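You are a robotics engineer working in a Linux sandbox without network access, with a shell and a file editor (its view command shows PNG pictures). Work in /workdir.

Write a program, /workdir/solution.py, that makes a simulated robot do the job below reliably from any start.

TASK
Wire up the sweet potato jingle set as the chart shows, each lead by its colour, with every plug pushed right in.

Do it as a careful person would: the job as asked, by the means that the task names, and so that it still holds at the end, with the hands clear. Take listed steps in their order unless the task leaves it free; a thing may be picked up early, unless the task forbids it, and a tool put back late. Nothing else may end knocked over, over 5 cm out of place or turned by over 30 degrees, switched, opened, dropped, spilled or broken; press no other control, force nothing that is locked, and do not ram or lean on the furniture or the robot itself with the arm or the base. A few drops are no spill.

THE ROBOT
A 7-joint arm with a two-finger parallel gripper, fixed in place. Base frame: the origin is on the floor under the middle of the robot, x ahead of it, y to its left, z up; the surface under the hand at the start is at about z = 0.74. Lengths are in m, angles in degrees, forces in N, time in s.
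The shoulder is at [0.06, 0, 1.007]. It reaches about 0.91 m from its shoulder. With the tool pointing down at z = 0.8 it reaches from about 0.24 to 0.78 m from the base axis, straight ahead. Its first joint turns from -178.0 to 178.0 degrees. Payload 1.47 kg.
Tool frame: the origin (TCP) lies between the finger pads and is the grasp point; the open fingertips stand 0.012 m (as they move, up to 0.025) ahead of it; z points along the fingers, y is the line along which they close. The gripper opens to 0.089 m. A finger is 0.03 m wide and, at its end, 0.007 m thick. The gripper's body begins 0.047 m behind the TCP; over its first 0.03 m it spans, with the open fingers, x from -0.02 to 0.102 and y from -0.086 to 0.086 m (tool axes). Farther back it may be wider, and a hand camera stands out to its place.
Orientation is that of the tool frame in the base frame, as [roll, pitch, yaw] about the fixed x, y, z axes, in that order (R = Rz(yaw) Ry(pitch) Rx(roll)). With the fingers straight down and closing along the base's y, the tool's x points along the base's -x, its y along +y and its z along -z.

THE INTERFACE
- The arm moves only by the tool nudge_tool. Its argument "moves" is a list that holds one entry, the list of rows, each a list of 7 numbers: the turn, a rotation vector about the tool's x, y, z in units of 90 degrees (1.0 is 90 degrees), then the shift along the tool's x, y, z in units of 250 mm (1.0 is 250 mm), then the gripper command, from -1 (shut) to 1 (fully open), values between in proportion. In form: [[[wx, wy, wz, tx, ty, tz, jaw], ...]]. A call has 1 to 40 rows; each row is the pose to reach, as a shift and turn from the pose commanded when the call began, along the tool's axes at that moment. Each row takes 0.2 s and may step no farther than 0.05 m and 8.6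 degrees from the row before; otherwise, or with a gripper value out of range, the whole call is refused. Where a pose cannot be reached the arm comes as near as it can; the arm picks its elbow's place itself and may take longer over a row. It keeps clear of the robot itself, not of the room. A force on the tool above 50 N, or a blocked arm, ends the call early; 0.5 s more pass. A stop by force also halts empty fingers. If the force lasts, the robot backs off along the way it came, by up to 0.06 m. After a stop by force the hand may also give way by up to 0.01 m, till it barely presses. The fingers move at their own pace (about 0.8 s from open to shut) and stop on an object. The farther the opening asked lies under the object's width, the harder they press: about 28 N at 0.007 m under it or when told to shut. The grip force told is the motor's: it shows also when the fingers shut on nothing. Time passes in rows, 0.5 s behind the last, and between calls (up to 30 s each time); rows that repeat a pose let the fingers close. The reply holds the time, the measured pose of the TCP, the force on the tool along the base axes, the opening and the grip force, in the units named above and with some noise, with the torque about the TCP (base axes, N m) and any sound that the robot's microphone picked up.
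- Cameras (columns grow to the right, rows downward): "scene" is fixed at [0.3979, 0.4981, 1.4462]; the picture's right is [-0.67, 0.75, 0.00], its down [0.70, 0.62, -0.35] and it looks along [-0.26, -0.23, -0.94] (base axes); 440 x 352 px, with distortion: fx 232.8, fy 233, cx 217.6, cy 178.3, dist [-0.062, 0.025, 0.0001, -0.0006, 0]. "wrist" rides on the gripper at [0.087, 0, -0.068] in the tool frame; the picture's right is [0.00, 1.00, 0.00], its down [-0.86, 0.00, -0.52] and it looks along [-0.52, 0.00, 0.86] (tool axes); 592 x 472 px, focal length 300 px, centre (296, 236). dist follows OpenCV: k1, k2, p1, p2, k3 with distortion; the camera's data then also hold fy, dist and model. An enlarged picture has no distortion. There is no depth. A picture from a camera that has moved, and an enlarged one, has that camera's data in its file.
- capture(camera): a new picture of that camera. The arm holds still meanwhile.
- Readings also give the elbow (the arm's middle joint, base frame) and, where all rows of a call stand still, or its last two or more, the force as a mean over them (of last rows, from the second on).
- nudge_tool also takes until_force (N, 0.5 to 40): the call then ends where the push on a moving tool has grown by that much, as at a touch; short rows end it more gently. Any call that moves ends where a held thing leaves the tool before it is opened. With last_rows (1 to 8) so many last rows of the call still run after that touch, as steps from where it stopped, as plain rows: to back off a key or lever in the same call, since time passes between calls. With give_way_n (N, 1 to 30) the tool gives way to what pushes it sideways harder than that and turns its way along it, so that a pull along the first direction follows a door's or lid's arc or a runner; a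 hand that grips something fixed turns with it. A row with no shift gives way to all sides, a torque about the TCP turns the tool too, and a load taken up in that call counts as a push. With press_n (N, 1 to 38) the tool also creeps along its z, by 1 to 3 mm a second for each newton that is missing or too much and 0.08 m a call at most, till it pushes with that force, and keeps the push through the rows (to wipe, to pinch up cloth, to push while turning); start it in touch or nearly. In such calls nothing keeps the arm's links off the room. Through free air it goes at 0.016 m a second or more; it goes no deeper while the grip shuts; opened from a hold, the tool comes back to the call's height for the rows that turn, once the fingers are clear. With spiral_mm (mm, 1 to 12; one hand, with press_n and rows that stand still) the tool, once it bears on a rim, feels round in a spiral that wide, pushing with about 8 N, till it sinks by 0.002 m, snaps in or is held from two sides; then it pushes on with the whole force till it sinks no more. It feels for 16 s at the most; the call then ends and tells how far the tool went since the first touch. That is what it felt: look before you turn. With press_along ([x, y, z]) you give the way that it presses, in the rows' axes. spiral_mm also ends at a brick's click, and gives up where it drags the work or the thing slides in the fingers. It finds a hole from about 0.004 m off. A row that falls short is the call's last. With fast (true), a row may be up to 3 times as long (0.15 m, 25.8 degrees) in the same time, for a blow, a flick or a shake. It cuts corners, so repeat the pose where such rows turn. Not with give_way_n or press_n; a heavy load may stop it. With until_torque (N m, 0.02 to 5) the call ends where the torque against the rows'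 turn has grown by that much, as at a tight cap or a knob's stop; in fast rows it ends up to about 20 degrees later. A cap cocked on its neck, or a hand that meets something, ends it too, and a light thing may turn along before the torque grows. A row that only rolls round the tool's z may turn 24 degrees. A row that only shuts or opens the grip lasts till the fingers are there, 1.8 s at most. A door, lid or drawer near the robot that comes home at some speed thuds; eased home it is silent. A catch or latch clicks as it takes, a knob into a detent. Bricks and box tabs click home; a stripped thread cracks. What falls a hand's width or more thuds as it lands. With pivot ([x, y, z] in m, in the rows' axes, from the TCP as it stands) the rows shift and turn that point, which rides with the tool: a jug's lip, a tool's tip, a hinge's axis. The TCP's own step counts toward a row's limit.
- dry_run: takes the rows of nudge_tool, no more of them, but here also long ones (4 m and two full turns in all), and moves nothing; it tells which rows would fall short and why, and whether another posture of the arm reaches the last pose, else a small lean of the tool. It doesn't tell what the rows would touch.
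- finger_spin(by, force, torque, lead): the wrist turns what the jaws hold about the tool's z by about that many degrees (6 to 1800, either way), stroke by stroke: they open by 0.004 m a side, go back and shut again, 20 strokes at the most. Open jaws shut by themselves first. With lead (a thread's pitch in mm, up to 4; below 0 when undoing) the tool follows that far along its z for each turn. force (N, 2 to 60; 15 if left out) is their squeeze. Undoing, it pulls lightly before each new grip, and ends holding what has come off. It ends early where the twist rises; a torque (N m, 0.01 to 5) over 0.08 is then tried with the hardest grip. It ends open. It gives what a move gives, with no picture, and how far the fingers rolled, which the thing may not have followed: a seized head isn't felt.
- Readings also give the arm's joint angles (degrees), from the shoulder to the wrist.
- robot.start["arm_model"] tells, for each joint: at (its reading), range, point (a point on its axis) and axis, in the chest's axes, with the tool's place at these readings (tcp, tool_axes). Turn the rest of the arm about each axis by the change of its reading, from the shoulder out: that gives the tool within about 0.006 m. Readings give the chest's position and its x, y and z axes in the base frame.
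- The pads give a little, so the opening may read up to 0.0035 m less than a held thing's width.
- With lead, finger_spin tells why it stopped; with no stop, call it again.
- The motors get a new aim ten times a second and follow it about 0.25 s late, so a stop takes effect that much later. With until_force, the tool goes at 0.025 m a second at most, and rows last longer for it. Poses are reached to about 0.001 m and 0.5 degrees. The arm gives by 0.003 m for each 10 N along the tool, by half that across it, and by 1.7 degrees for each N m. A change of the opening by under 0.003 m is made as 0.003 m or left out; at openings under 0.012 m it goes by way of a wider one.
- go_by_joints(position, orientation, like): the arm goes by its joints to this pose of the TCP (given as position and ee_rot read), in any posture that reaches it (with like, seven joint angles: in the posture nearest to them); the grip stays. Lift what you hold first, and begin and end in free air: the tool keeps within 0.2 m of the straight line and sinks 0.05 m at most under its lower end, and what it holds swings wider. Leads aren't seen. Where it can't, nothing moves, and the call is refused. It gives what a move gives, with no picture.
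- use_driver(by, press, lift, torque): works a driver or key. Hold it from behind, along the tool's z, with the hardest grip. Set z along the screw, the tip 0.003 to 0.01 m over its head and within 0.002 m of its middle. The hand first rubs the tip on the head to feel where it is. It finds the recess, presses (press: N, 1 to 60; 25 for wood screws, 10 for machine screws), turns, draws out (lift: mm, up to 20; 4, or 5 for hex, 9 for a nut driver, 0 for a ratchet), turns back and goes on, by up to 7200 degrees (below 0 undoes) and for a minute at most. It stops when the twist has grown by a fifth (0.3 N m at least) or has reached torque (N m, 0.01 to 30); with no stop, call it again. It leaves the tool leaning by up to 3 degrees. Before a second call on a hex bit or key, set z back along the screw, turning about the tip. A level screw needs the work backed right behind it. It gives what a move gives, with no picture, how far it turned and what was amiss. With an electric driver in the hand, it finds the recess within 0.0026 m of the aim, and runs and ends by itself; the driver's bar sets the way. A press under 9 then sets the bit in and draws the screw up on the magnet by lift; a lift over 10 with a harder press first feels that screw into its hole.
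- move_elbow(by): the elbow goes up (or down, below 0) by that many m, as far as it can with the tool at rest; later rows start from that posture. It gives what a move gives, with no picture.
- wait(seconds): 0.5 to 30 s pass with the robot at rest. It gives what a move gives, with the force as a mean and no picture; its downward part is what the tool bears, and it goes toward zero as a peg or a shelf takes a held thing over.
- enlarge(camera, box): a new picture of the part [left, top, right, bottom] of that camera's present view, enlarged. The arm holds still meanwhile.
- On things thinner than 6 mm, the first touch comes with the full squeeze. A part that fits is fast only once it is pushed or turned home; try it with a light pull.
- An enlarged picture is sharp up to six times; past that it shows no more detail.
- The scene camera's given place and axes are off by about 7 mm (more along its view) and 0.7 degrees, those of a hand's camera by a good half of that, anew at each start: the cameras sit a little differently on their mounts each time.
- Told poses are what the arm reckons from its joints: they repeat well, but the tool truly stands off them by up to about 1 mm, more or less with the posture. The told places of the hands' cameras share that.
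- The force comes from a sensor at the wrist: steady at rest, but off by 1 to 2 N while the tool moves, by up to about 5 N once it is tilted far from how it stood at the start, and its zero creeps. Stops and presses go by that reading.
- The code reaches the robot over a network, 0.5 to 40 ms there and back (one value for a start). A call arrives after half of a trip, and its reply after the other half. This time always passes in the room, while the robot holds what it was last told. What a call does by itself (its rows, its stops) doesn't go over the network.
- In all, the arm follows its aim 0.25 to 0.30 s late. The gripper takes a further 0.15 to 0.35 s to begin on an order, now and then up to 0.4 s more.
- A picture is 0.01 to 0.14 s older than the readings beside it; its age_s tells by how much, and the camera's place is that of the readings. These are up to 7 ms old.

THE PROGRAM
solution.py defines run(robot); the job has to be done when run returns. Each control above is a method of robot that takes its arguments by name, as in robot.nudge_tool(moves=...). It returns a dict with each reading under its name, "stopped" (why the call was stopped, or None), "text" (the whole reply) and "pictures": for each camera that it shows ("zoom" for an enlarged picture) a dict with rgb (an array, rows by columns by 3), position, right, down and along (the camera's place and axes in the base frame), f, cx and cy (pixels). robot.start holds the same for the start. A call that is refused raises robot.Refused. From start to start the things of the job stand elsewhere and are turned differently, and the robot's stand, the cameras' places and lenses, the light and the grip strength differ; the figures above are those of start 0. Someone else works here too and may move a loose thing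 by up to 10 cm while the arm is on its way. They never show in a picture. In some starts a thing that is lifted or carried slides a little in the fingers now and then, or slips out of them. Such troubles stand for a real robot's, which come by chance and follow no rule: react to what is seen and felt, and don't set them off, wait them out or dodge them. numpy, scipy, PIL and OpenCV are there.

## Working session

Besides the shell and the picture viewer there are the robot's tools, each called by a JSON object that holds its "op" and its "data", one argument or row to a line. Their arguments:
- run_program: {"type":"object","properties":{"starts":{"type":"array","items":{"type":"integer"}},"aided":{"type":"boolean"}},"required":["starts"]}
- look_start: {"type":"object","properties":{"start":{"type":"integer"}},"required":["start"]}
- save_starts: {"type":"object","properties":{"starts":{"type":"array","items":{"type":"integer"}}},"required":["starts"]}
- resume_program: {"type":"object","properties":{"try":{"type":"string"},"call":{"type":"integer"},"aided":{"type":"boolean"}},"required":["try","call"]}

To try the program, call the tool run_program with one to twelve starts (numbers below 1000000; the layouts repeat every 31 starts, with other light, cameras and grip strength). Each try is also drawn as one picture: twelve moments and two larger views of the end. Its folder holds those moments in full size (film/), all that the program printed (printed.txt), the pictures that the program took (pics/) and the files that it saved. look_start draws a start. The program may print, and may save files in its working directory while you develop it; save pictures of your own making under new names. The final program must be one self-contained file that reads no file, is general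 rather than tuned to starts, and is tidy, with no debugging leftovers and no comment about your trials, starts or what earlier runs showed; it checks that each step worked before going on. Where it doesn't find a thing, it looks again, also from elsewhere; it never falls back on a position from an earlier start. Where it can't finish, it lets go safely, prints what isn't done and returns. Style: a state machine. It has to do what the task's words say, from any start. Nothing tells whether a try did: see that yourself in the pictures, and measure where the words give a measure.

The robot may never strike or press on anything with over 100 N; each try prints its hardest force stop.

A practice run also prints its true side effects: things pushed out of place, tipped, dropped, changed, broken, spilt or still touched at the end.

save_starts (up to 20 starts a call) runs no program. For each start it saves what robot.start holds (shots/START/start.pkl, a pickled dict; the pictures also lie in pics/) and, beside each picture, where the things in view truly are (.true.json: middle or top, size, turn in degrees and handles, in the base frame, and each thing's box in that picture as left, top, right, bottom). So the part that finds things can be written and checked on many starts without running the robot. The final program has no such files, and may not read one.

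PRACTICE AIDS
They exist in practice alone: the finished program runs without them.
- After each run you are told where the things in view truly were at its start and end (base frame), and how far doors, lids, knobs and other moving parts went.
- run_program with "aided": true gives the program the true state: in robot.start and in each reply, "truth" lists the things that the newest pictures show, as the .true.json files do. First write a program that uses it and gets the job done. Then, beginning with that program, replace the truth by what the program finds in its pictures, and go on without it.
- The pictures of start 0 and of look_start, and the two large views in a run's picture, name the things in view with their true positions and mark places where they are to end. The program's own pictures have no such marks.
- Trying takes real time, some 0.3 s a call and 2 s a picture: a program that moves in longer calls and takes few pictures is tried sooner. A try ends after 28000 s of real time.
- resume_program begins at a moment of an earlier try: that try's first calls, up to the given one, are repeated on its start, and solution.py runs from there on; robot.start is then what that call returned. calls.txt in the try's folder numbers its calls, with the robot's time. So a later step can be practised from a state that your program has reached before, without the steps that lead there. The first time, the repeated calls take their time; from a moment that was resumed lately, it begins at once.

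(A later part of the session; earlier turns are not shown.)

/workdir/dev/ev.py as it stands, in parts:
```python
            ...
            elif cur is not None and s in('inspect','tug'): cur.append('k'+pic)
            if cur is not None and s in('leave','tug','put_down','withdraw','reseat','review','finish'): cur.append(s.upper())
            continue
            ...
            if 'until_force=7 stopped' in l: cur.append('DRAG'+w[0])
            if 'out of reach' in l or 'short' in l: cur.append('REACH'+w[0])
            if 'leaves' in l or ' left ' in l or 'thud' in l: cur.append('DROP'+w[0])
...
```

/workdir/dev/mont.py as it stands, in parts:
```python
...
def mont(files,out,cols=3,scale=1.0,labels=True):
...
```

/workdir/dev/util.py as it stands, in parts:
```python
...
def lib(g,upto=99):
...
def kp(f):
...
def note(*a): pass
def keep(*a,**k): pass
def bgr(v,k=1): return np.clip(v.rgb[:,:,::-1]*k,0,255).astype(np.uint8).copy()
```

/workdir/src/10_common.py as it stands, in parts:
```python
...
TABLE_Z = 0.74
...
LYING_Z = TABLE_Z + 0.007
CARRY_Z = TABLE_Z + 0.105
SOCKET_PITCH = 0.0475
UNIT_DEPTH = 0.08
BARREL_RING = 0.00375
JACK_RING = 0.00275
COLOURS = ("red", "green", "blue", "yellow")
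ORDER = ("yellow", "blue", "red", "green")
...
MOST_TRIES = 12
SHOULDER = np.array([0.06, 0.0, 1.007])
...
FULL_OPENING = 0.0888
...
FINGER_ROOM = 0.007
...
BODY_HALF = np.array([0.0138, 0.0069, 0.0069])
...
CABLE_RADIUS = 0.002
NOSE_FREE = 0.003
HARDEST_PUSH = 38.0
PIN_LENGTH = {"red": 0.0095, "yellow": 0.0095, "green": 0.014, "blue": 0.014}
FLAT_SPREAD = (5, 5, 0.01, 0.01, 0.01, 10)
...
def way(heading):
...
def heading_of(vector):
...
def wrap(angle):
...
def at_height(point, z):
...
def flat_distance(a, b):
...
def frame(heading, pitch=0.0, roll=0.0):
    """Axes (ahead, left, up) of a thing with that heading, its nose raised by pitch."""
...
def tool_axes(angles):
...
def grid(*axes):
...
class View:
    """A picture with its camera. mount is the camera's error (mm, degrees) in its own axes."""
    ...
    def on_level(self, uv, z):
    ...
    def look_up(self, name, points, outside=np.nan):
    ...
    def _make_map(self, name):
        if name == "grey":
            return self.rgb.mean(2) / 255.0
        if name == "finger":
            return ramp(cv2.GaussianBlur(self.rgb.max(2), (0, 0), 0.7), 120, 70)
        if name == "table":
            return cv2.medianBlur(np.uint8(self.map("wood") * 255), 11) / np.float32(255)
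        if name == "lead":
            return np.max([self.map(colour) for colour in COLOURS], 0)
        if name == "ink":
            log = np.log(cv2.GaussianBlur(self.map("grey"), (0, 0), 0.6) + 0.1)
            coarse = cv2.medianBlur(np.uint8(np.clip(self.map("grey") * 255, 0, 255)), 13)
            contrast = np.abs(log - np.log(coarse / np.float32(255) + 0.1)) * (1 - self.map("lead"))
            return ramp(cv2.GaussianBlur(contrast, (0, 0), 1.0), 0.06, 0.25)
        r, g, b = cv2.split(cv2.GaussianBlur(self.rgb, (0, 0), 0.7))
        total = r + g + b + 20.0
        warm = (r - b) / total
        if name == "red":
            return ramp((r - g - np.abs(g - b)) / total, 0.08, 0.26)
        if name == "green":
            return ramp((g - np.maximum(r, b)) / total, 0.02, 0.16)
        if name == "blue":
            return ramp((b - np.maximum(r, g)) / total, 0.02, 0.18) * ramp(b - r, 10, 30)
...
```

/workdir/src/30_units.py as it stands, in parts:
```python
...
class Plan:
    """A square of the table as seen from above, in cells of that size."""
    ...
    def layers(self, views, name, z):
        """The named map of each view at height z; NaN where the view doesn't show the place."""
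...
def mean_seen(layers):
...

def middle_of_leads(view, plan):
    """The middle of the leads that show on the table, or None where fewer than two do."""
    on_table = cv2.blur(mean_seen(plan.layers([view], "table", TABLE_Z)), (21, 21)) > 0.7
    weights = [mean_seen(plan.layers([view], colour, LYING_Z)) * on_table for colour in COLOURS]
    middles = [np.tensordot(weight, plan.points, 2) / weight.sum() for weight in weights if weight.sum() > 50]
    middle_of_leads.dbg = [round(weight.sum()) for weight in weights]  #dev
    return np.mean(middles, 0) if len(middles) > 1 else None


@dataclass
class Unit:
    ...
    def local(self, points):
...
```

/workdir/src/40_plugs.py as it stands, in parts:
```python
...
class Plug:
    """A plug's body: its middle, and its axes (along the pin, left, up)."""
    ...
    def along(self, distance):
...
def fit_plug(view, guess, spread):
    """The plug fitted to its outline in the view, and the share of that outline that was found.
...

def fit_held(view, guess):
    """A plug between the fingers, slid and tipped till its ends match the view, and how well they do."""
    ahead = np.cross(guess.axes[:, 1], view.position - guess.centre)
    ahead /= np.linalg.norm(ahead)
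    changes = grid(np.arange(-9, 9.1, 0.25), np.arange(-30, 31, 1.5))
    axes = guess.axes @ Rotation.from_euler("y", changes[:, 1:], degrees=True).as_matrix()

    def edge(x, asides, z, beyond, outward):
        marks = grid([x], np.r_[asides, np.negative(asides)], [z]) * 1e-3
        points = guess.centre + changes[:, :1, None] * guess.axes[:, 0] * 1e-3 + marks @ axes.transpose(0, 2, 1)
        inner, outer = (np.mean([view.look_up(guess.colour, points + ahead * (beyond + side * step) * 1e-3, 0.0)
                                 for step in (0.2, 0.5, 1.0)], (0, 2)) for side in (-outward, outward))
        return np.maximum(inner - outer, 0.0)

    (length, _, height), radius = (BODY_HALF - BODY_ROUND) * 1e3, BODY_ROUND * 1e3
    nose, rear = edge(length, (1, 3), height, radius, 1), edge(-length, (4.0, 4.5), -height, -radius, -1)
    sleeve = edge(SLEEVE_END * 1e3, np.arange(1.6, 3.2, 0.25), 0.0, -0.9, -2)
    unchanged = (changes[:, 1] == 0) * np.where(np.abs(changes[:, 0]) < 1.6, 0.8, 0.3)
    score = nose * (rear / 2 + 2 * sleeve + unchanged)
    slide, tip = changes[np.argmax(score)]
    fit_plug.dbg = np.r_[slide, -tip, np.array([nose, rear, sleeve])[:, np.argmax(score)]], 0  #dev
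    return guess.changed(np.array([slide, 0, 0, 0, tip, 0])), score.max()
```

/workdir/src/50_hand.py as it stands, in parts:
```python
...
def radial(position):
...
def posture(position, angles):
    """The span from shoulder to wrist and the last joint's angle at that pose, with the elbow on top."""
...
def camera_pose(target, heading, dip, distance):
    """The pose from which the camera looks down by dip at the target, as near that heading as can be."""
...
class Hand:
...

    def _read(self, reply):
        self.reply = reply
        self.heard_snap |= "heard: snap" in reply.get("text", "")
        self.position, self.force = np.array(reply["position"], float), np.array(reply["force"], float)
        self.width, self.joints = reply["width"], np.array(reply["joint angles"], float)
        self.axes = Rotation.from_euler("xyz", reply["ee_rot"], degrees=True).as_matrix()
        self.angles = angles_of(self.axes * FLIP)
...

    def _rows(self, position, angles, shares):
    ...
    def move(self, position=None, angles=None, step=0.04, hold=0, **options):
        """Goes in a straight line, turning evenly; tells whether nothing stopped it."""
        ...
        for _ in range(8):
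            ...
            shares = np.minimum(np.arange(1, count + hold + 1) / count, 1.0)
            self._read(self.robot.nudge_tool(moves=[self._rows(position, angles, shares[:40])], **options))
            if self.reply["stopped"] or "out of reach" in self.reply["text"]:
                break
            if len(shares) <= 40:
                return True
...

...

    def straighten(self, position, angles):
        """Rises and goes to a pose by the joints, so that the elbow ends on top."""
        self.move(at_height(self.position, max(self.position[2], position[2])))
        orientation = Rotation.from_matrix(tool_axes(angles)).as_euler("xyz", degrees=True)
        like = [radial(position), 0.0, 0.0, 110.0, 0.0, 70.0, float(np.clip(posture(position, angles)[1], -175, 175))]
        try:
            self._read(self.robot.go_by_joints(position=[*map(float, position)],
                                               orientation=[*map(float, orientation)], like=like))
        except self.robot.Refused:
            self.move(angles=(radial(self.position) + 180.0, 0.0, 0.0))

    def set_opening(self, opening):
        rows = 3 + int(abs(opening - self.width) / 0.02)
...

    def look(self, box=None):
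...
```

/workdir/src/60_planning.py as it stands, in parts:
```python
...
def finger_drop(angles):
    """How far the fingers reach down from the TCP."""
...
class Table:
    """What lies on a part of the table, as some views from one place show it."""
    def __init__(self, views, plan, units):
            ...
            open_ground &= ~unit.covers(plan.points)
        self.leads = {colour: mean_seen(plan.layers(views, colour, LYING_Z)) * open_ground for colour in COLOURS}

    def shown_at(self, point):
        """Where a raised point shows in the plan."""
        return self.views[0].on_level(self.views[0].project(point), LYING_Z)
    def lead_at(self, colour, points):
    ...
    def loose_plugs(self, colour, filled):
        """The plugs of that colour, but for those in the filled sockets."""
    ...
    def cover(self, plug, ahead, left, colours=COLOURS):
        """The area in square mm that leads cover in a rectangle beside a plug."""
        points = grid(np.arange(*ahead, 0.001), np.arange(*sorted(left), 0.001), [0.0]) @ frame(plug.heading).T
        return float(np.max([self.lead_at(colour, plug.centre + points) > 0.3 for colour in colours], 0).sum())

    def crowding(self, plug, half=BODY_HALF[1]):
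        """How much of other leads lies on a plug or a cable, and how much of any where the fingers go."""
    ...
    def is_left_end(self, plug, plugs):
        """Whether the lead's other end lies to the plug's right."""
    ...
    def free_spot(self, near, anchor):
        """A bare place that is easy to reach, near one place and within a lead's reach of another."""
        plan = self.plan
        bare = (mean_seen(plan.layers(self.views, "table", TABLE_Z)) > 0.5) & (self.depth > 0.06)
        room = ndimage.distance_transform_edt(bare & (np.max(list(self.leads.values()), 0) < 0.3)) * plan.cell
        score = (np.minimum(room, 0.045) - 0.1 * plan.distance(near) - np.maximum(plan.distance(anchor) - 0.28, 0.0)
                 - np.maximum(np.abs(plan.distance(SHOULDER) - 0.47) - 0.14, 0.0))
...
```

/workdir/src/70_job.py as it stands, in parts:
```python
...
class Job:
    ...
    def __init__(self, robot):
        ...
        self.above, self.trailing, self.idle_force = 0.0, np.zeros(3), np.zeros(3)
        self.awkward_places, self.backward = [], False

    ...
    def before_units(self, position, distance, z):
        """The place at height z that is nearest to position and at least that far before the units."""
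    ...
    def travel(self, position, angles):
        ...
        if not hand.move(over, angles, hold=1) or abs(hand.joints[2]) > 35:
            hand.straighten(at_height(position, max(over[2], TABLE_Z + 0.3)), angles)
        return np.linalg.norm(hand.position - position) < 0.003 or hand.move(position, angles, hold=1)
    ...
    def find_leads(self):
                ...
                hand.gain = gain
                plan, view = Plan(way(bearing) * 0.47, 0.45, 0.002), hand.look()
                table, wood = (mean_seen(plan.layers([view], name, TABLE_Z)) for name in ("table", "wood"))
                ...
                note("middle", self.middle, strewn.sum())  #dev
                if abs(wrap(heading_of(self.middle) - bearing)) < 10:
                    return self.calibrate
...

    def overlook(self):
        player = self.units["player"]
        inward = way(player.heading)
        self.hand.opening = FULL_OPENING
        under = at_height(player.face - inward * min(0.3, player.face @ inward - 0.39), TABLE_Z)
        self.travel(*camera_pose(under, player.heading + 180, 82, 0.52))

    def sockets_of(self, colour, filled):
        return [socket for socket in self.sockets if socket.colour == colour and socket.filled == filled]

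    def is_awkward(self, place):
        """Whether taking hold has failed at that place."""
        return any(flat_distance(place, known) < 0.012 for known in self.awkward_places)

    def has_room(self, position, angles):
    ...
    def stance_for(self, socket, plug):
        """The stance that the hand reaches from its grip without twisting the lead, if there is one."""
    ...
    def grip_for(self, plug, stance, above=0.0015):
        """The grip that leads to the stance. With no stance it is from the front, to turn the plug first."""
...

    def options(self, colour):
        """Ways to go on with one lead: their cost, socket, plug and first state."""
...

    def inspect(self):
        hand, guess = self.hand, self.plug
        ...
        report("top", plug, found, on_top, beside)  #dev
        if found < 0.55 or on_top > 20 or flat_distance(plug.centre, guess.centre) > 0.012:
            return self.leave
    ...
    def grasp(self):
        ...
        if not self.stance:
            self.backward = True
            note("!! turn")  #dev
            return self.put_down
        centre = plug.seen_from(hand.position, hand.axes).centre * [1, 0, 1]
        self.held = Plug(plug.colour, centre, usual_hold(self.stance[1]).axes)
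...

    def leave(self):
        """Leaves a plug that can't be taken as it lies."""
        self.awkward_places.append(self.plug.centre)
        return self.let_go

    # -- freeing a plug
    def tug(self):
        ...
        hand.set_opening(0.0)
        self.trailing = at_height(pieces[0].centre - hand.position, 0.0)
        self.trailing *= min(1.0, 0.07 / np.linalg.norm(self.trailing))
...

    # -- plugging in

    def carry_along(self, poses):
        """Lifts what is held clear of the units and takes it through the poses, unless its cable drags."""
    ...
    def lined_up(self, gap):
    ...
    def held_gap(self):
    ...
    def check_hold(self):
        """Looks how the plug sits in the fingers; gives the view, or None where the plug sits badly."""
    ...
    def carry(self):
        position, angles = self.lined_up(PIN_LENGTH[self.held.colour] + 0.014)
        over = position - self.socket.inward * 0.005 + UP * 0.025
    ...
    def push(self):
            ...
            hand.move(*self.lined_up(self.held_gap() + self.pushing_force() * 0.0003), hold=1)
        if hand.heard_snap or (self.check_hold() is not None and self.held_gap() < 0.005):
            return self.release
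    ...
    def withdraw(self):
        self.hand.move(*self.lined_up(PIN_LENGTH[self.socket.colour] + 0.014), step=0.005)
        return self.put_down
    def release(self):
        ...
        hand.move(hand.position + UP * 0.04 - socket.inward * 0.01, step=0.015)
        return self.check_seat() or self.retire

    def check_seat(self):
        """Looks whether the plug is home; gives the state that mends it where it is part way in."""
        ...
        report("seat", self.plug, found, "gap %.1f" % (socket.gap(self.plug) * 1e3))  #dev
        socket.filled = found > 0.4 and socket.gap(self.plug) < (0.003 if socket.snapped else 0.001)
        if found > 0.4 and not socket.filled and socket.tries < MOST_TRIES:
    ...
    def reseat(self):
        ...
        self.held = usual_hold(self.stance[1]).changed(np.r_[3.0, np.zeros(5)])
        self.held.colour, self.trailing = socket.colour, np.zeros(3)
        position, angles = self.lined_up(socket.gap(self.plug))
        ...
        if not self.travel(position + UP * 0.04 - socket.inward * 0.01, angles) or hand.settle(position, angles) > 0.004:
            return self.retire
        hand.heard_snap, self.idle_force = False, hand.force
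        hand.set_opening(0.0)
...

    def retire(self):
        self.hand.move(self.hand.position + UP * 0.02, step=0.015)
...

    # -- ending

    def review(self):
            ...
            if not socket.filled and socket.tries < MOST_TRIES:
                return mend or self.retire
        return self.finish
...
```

View /tmp/m.png

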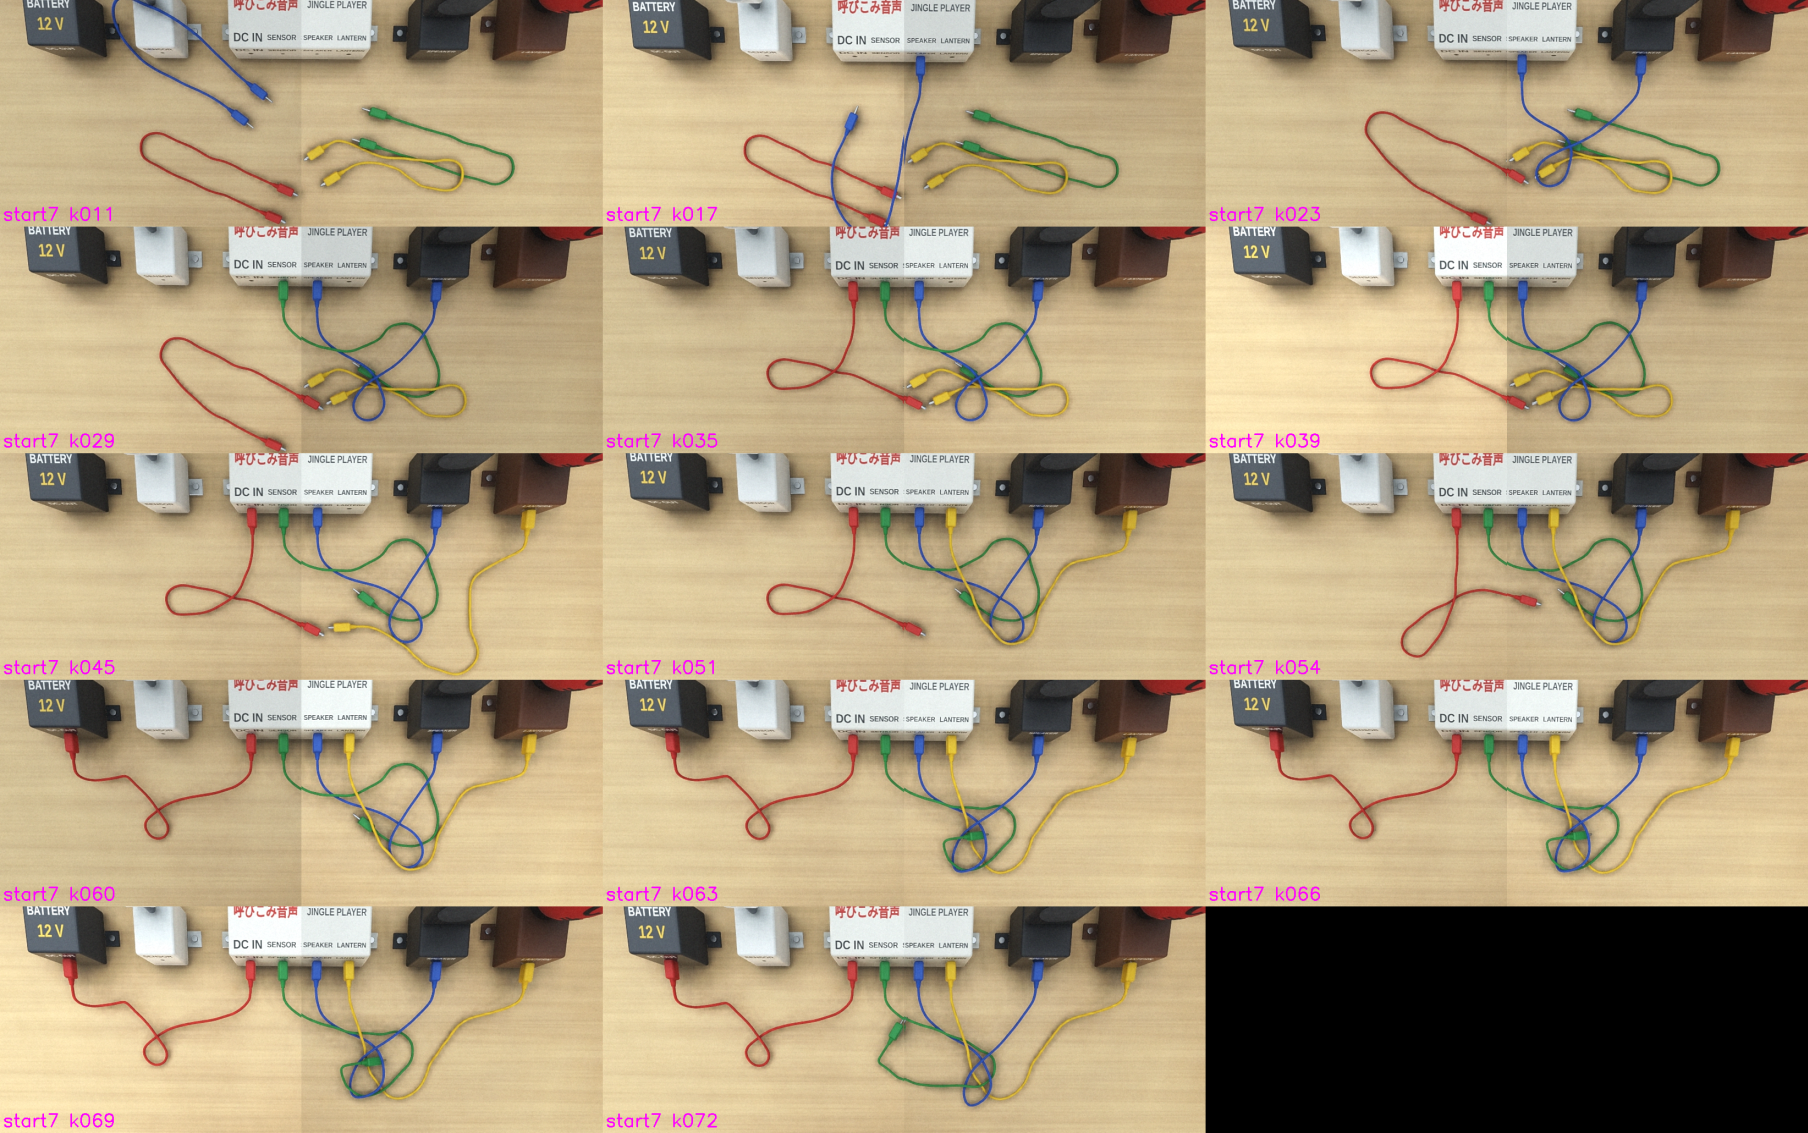

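```bash
cd /workdir && sed -n "505,526p" runs/017_start7/log.txt | cut -c1-170; python3 dev/mont.py /tmp/m.png 3 0.8 runs/017_start7/k061*.png runs/017_start27/k072*.png runs/017_start27/k073*.png runs/017_start27/k024*.png runs/017_start27/k025*.png runs/017_start27/k026*.png
```

```text
  #318 t652/976 0.3927 0.2169 0.8701 a 125 -0 0 F 0 0 0 w17.9 q 20 -6 13 140 2 45 86 
  #319 t654/977 0.3915 0.2170 0.8258 a 125 -0 -0 F 0 0 0 w17.9 q 20 0 13 143 0 37 88 
   [pic k061_tug_green]
! aside 2.0 0.79
  #321 t655/979 0.3899 0.2161 0.7836 a 125 -0 0 F 0 0 -0 w17.9 q 20 7 13 144 -3 29 90 
  #322 t658/985 0.3910 0.2168 0.7675 a 125 -0 -0 F 0 1 4 w17.5 q 20 9 12 145 -5 26 92 until_force=5 
  #323 t659/988 0.3909 0.2163 0.7670 a 125 -0 -1 F 1 0 7 w17.9 q 20 9 12 145 -5 25 91 until_force=5 
  #324 t661/993 0.3898 0.2159 0.7651 a 125 0 0 F 1 0 2 w3.5 q 20 10 12 145 -5 26 91 
== put_down
! put [0.3182 0.2803 0.747 ] [0.3375 0.213  0.845 ] (125.3, 0.1000000000000065, 0.0)
  #325 t662/999 0.3901 0.2148 0.7838 a 125 0 0 F -0 0 -1 w3.5 q 20 6 13 145 -3 29 90 until_force=7 
  #326 t665/1011 0.3896 0.2162 0.8452 a 125 0 0 F 0 0 -1 w3.5 q 20 -3 14 142 1 41 87 until_force=7 
  #327 t668/1023 0.3481 0.2161 0.8465 a 125 0 -1 F 1 -3 -1 w3.5 q 22 -10 15 150 4 39 88 until_force=7 stopped in row 3: the force on the tool changed by as much as was as
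  #328 t673/1043 0.3479 0.2132 0.7689 a 125 0 -0 F 0 -0 1 w3.5 q 21 4 15 152 -2 24 92 until_force=5 stopped in row 20: the force on the tool changed by as much as was ask
== let_go
  #329 t675/1051 0.3476 0.2135 0.7686 a 125 0 -0 F -0 -2 0 w17.5 q 21 4 15 152 -2 24 92 
  #330 t676/1057 0.3477 0.2149 0.8457 a 125 0 -0 F 1 -3 -2 w17.5 q 21 -10 16 150 5 40 88 
== choose
  #331 t678/1063 0.3497 0.2209 0.9345 a 126 1 -1 F 0 0 0 w76.8 q 22 -20 14 142 7 56 86 stopped in row 4: the force on the tool passed its limit at 57 N (the readings are 
  #332 t681/1065 0.2549 0.3248 1.1590 a -135 -23 0 F -0 -0 -1 w88.9 q 48 -36 10 125 1 68 12 
   [pic k062_t]
   [pic k063_t]
```

View /tmp/m.png

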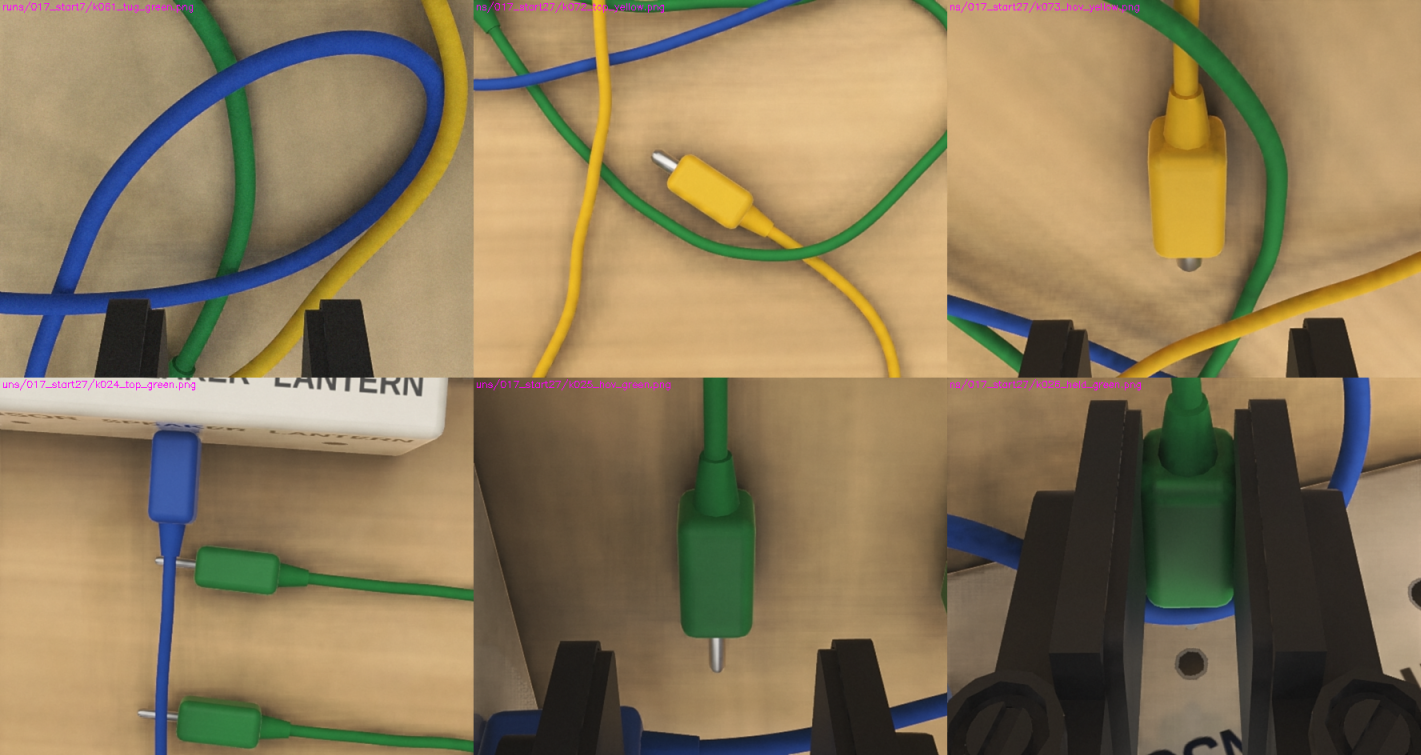

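```bash
cd /workdir && cp -r src /tmp/src_017 && python3 - <<'EOF'
import re
def sub(f,a,b,n=1):
    s=open(f).read(); assert s.count(a)>=1,(f,a); 
    if n==1: assert s.count(a)==1,(f,a,s.count(a))
    open(f,'w').write(s.replace(a,b))
def between(f,a,b,new):
    s=open(f).read(); i=s.index(a); j=s.index(b,i); open(f,'w').write(s[:i]+new+s[j:])
C,U,P,H,L,J=['src/'+x for x in('10_common.py','30_units.py','40_plugs.py','50_hand.py','60_planning.py','70_job.py')]
sub(C,'CARRY_Z = TABLE_Z + 0.105\n','CARRY_Z = TABLE_Z + 0.105\nFREE_Z = TABLE_Z + 0.2\nHIGH_Z = TABLE_Z + 0.32\n')
sub(C,'NOSE_FREE = 0.003\n','NOSE_FREE = 0.003\nAIMING_GAP = 0.028\n')
between(C,'        if name == "ink":','        r, g, b = cv2.split','')
between(U,'def middle_of_leads','@dataclass','''def middle_of_leads(view, plan):
    """The middle of the leads that show on the table, or None where none does."""
    on_table = cv2.blur(mean_seen(plan.layers([view], "table", TABLE_Z)), (21, 21)) > 0.7
    weights = [mean_seen(plan.layers([view], colour, LYING_Z)) * on_table for colour in COLOURS]
    middles = [np.tensordot(weight, plan.points, 2) / weight.sum() for weight in weights if weight.sum() > 30]
    note("leads", [round(weight.sum()) for weight in weights])  #dev
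    return np.mean(middles, 0) if middles else None


''')
sub(P,'def fit_held(view, guess):','''def is_crossed(view, plug):
    """Whether a view from above shows a cable over the plug's pin, or its own cable across its body."""
    pin = [plug.along(BODY_HALF[0] + x) for x in np.arange(0.002, PIN_LENGTH[plug.colour] + 0.001, 0.0005)]
    flanks = plug.centre + grid(np.arange(-0.016, 0.014, 0.0005), (-0.0095, 0.0095), [0.0]) @ frame(plug.heading).T
    on_flanks = (view.look_up(plug.colour, flanks, 0.0) > 0.5).reshape(-1, 2).sum(0)
    return (view.look_up("lead", pin, 0.0) > 0.5).sum() > 3 or on_flanks.min() > 4


def fit_held(view, guess):''')
# hand
sub(H,'''            self._read(self.robot.nudge_tool(moves=[self._rows(position, angles, shares[:40])], **options))
            if self.reply["stopped"] or "out of reach" in self.reply["text"]:
                break
''','''            if not self._call(self.robot.nudge_tool, moves=[self._rows(position, angles, shares[:40])], **options):
                break
''')
sub(H,'''    def _read(self, reply):
        self.reply = reply
''','''    def _call(self, control, **arguments):
        """Uses a control that moves the arm; tells whether it ran to its end."""
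        try:
            reply = control(**arguments)
        except self.robot.Refused:
            note("!! refused", arguments.keys())  #dev
            return False
        self._read(reply)
        return not reply["stopped"] and "out of reach" not in reply["text"]

    def _read(self, reply):
''')
between(H,'    def straighten','    def set_opening','''    def straighten(self, position, angles):
        """Rises and goes to a high pose by the joints, so that the elbow ends on top."""
        if self.position[2] < HIGH_Z - 0.01:
            self.move(at_height(self.position, HIGH_Z))
        orientation = Rotation.from_matrix(tool_axes(angles)).as_euler("xyz", degrees=True)
        like = [radial(position), 0.0, 0.0, 110.0, 0.0, 70.0, float(np.clip(posture(position, angles)[1], -175, 175))]
        if not self._call(self.robot.go_by_joints, position=position.tolist(), orientation=orientation.tolist(),
                          like=like):
            self.move(angles=(radial(self.position) + 180.0, 0.0, 0.0))

''')
# planning
sub(L,'''        self.leads = {colour: mean_seen(plan.layers(views, colour, LYING_Z)) * open_ground for colour in COLOURS}
''','''        self.leads = {colour: mean_seen(plan.layers(views, colour, LYING_Z)) * open_ground for colour in COLOURS}
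        self.wood = mean_seen(plan.layers(views, "table", TABLE_Z)) > 0.5
        self.edge_depth = np.percentile(np.r_[self.depth[self.wood], 0.0], 99.5)
''')
sub(L,'''        bare = (mean_seen(plan.layers(self.views, "table", TABLE_Z)) > 0.5) & (self.depth > 0.06)
        room = ndimage.distance_transform_edt(bare & (np.max(list(self.leads.values()), 0) < 0.3)) * plan.cell
''','''        bare = self.wood & (np.max(list(self.leads.values()), 0) < 0.3)
        bare &= (self.depth > 0.06) & (self.depth < self.edge_depth - 0.02)
        room = ndimage.distance_transform_edt(bare) * plan.cell
''')
# job
sub(J,'self.awkward_places, self.backward = [], False','self.awkward_places, self.taken_anew = [], False')
between(J,'                plan, view = Plan(way(bearing) * 0.47','                if abs(wrap(heading_of(self.middle) - bearing))','''                middle = middle_of_leads(hand.look(), Plan(way(bearing) * 0.47, 0.45, 0.002))
                if middle is None:
                    break
                self.middle = middle
                note("middle", self.middle)  #dev
''')
sub(J,'hand.straighten(at_height(position, max(over[2], TABLE_Z + 0.3)), angles)','hand.straighten(at_height(position, max(over[2], HIGH_Z)), angles)')
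between(J,'    def overlook','    def sockets_of','''    def overlook(self):
        """Takes the open hand to where its camera sees the table from the units to the near edge."""
        hand, player = self.hand, self.units["player"]
        target = at_height(player.face - way(player.heading) * 0.3, TABLE_Z)
        dip = np.degrees(np.arccos(np.clip(0.46 - target @ way(player.heading), 0.07, 0.25) / 0.52))
        pose = camera_pose(target, player.heading + 180, dip, 0.52)
        if hand.position[2] < HIGH_Z:
            hand.move(self.before_units(hand.position, 0.15, HIGH_Z))
        hand.straighten(*pose)
        hand.opening = FULL_OPENING
        hand.move(*pose, hold=4)

''')
between(J,'    def options(self, colour):','    def inspect','''    def options(self, colour, unfinished):
        """Ways to go on with one lead: their cost, socket, plug and first state."""
        table, row, seated = self.table, self.units["player"], self.sockets_of(colour, True)
        empty = sorted(self.sockets_of(colour, False), key=lambda socket: row.local(socket.mouth)[1])
        rank = 10 * ORDER.index(colour) - 45 * len(seated)
        plugs = table.loose_plugs(colour, seated)
        if not plugs:
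            yield rank + 50, min(empty, key=lambda socket: socket.tries), None, self.tug
        for plug in plugs:
            socket = empty[-1] if table.is_left_end(plug, plugs) else empty[0]
            stance, depth = self.stance_for(socket, plug), -row.local(plug.centre)[0]
            on_top, beside = table.crowding(plug)
            free = on_top < 60 and not self.is_awkward(plug.centre) and self.has_room(*self.grip_for(plug, stance))
            at_pin = table.cover(plug, (0.018, 0.033), (-0.006, 0.006))
            effort = min(on_top / 2 + at_pin / 6, 10) + min(beside / 15, 8) + 20 * depth + 25 * (not free)
            can_wait = table.cover(plug, (-0.022, 0.028), (-0.006, 0.006), unfinished - {colour}) > 30
            may_fall = depth > table.edge_depth - 0.04
            note("option", colour, socket.unit.name, plug.centre, round(plug.heading), "s%.2f" % plug.score, on_top, beside, at_pin, free, stance, "effort %.1f depth %.3f/%.3f" % (effort, depth, table.edge_depth), can_wait)  #dev
            yield rank + effort + 60 * can_wait - 40 * may_fall, socket, plug, self.inspect if free else self.tug

    def choose(self):
        colours = {socket.colour for socket in self.sockets if not socket.filled and socket.tries < MOST_TRIES}
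        if not colours:
            return self.review
        self.overlook()
        player = self.units["player"]
        views = [self.hand.look(box) for box in ((0, 20, 320, 276), (272, 20, 592, 276))]
        for view in views: keep("t", view, units={k: (u.face, u.heading) for k, u in self.units.items()})  #dev
        self.table = Table(views, Plan(player.face - way(player.heading) * 0.17, 0.48, 0.0015), self.units)
        options = [(cost + 2 * socket.tries - 10 * (socket is self.socket), socket, plug, state)
                   for colour in colours for cost, socket, plug, state in self.options(colour, colours)
                   if socket.tries < MOST_TRIES]
        if not options:
            return self.finish
        _, self.socket, self.plug, state = min(options, key=lambda option: option[0])
        self.socket.tries += 1
        self.trailing, self.taken_anew = np.zeros(3), False
        return state

''')
sub(L,'''        return float(np.max([self.lead_at(colour, plug.centre + points) > 0.3 for colour in colours], 0).sum())''','''        return float(np.any([self.lead_at(colour, plug.centre + points) > 0.3 for colour in colours], 0).sum())''')
sub(J,'''        if found < 0.55 or on_top > 20 or flat_distance(plug.centre, guess.centre) > 0.012:''','''        if is_crossed(view, plug): note("!! CROSSED")  #dev
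        if found < 0.55 or on_top > 20 or is_crossed(view, plug) or flat_distance(plug.centre, guess.centre) > 0.012:''')
sub(J,'''            self.backward = True
            note("!! turn")  #dev
            return self.put_down
''','''            note("!! turn*")  #dev
            return self.turn_round
''')
sub(J,'''    def leave(self):''','''    def turn_round(self):
        """Lays a plug that is held from the front before its socket, turned the short way toward it."""
        spot = self.bare_spot(self.socket.mouth - self.socket.inward * 0.12)
        return self.lay(spot, radial(spot) + (215 if self.socket.stances[0][0] < radial(spot) + 180 else 145))

    def leave(self):''')
between(J,'''        self.trailing = at_height(pieces[0].centre''','    # -- plugging in','''        if plug is None:
            return self.haul
        self.trailing = at_height(plug.centre - hand.position, 0.0)
        self.trailing *= 0.07 / max(0.07, np.linalg.norm(self.trailing))
        return self.put_down

    def anchor(self):
        """Where the lead in hand is plugged in, or else where it is going to be."""
        return (self.sockets_of(self.socket.colour, True) or [self.socket])[0].mouth

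    def bare_spot(self, near):
        return self.table.free_spot(near, self.anchor())

    def lay(self, place, heading, height=CARRY_Z):
        """Carries what the hand holds over a place, turning toward a heading, and lowers it to the table."""
        hand = self.hand
        over = self.before_units(place, 0.1, height)
        over += way(radial(over)) * max(0.0, 0.3 - flat_distance(over, SHOULDER))
        note("! put", place, over, heading)  #dev
        if hand.width > 0.0015:
            self.carry_along([(over, (np.clip(heading, radial(over) + 20, radial(over) + 340), hand.angles[1], 0.0))])
            hand.move(at_height(hand.position, TABLE_Z + 0.004 + finger_drop(hand.angles)), step=0.004, until_force=5)
        return self.let_go

    def haul(self):
        """Draws a lead whose plug doesn't show high up and toward the units, and lays it toward its socket."""
        side = np.sign((self.socket.mouth - self.anchor()) @ way(self.socket.unit.heading + 90))
        return self.lay(self.anchor(), self.hand.angles[0] - 60 * side, FREE_Z)

    def put_down(self):
        """Lays the plug that is in the hand, or trails from it, on a bare part of the table."""
        return self.lay(self.bare_spot(self.hand.position + self.trailing) - self.trailing, self.hand.angles[0])

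    def let_go(self):
        """Opens a little and rises gently, giving in to any loop that hangs on the fingers."""
        hand, pull = self.hand, np.zeros(3)
        if hand.opening == 0.0:
            hand.set_opening(hand.width + 2 * FINGER_ROOM)
        for _ in range(8):
            if hand.position[2] > FREE_Z - 0.01:
                break
            hand.move(self.before_units(hand.position + pull, 0.1, FREE_Z), step=0.02, until_force=4)
            pull = np.clip(hand.force * 0.015, -0.05, 0.05)
        return self.choose

''')
sub(J,'self.lined_up(PIN_LENGTH[self.held.colour] + 0.014)','self.lined_up(AIMING_GAP)')
sub(J,'self.lined_up(PIN_LENGTH[self.socket.colour] + 0.014)','self.lined_up(AIMING_GAP)')
sub(J,'''        if hand.heard_snap or (self.check_hold() is not None and self.held_gap() < 0.005):''','''        if hand.heard_snap or (not self.taken_anew and self.check_hold() is not None and self.held_gap() < 0.005):''')
sub(J,'return self.check_seat() or self.retire','return self.check_seat() or self.let_go')
sub(J,'(0.003 if socket.snapped else 0.001)','(0.0035 if socket.snapped else 0.001)')
sub(J,'''        self.held.colour, self.trailing = socket.colour, np.zeros(3)''','''        self.held.colour, self.trailing, self.taken_anew = socket.colour, np.zeros(3), True''')
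sub(J,'''            return self.retire
        hand.heard_snap''','''            return self.let_go
        hand.heard_snap''')
between(J,'    def retire','    # -- ending','')
sub(J,'return mend or self.retire','return mend or self.choose')
sub('dev/ev.py',"'leave','tug','put_down',","'leave','tug','haul','put_down',")
sub('dev/ev.py',"            if 'out of reach' in l","            if 'until_force=4 stopped' in l: cur.append('HOOK'+w[0])\n            if 'passed its limit' in l: cur.append('FORCE'+w[0])\n            if 'out of reach' in l")
EOF
python3 dev/build.py dev
cat > dev/t_cross.py <<'EOF'
from util import *
lib(globals())
ims=[];n=0
for f in sorted(glob.glob('/workdir/runs/01[67]*/k*_top_*.pkl')):
    p=kp(f); v=View(p,p['mount'],p['gain']); col=f[:-4].split('_')[-1]
    c=v.on_level(np.array(v.rgb.shape[1::-1])/2,LYING_Z)
    T=[t for t in p['truth'] if t['name']==col+' plug' and 'yaw' in t]
    if not T: continue
    t=min(T,key=lambda t:flat_distance(t['centre'],c))
    pl,q=fit_plug(v,Plug(col,at_height(t['centre'],LYING_Z),frame(t['yaw']+90)),FLAT_SPREAD); n+=1
    if is_crossed(v,pl):
        im=bgr(v)[86:386,146:446].copy(); cv2.putText(im,f.split('runs/')[1][:-4],(3,14),0,.45,(255,0,255),1); ims.append(im)
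print(n,len(ims)); mont(ims,'/tmp/m.png',5,1)
EOF
cd dev && python3 t_cross.py
```

```text
1503 lines
152 20
```

View /tmp/m.png

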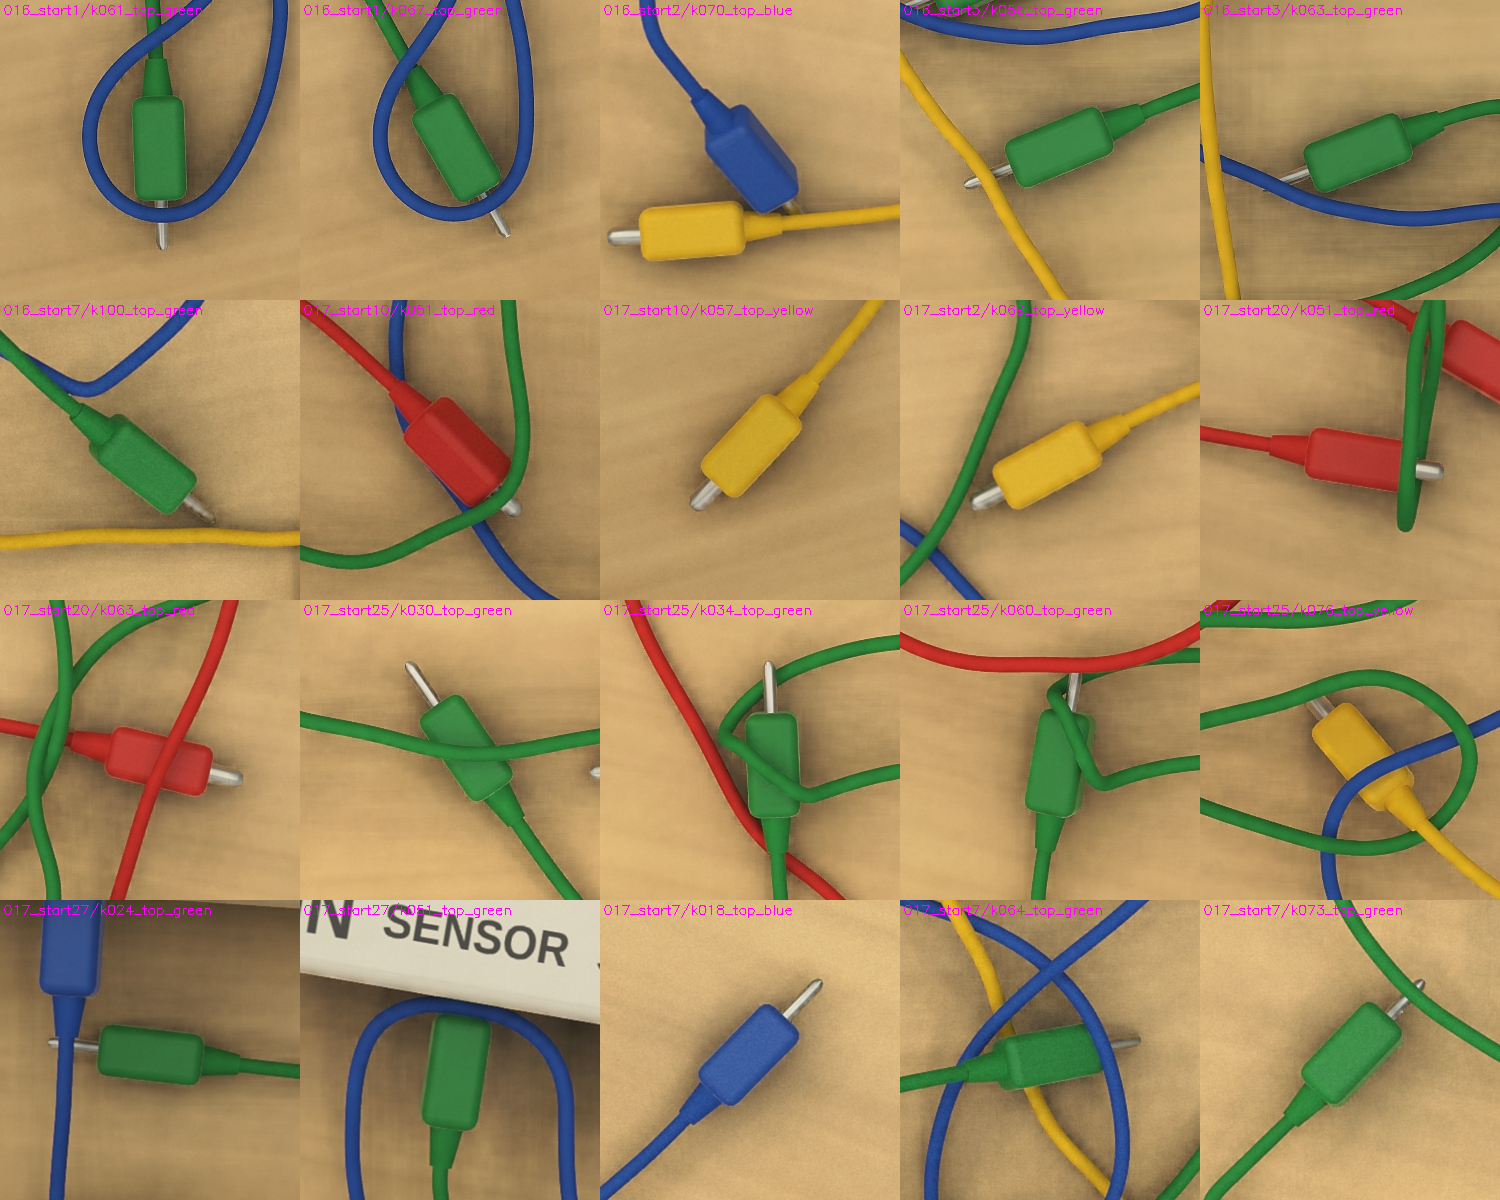

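```bash
cd /workdir/dev && cat > t_cross2.py <<'EOF'
from util import *
lib(globals())
for f in ['016_start7/k100','017_start10/k057','017_start2/k063','017_start7/k018','017_start7/k073','016_start3/k056','016_start3/k063','017_start27/k024']:
  for f in glob.glob('/workdir/runs/%s_top*.pkl'%f):
    p=kp(f); v=View(p,p['mount'],p['gain']); col=f[:-4].split('_')[-1]
    c=v.on_level(np.array(v.rgb.shape[1::-1])/2,LYING_Z)
    T=[t for t in p['truth'] if t['name']==col+' plug' and 'yaw' in t]
    t=min(T,key=lambda t:flat_distance(t['centre'],c))
    pl,q=fit_plug(v,Plug(col,at_height(t['centre'],LYING_Z),frame(t['yaw']+90)),FLAT_SPREAD)
    pin = [pl.along(BODY_HALF[0] + x) for x in np.arange(0.002, PIN_LENGTH[col] + 0.001, 0.0005)]
    print(f[14:],'%.2f'%q)
    for c in COLOURS:
        x=v.look_up(c,pin,0.)
        if x.max()>.3: print('  ',c,''.join(str(min(9,int(a*10))) for a in x))
EOF
python3 t_cross2.py
```

```text
016_start7/k100_top_green.pkl 0.00
   yellow 00000000006999999999940000
017_start10/k057_top_yellow.pkl 0.64
   yellow 99999999999999999
017_start7/k018_top_blue.pkl 0.64
   blue 99999999999999999999999999
017_start7/k073_top_green.pkl 0.97
   green 00000000005999999980000000
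016_start3/k056_top_green.pkl 1.00
   yellow 00000001999999960000000000
016_start3/k063_top_green.pkl 1.00
   blue 00000000000029999999999400
017_start27/k024_top_green.pkl 1.00
   blue 00000000002999999950000000
```

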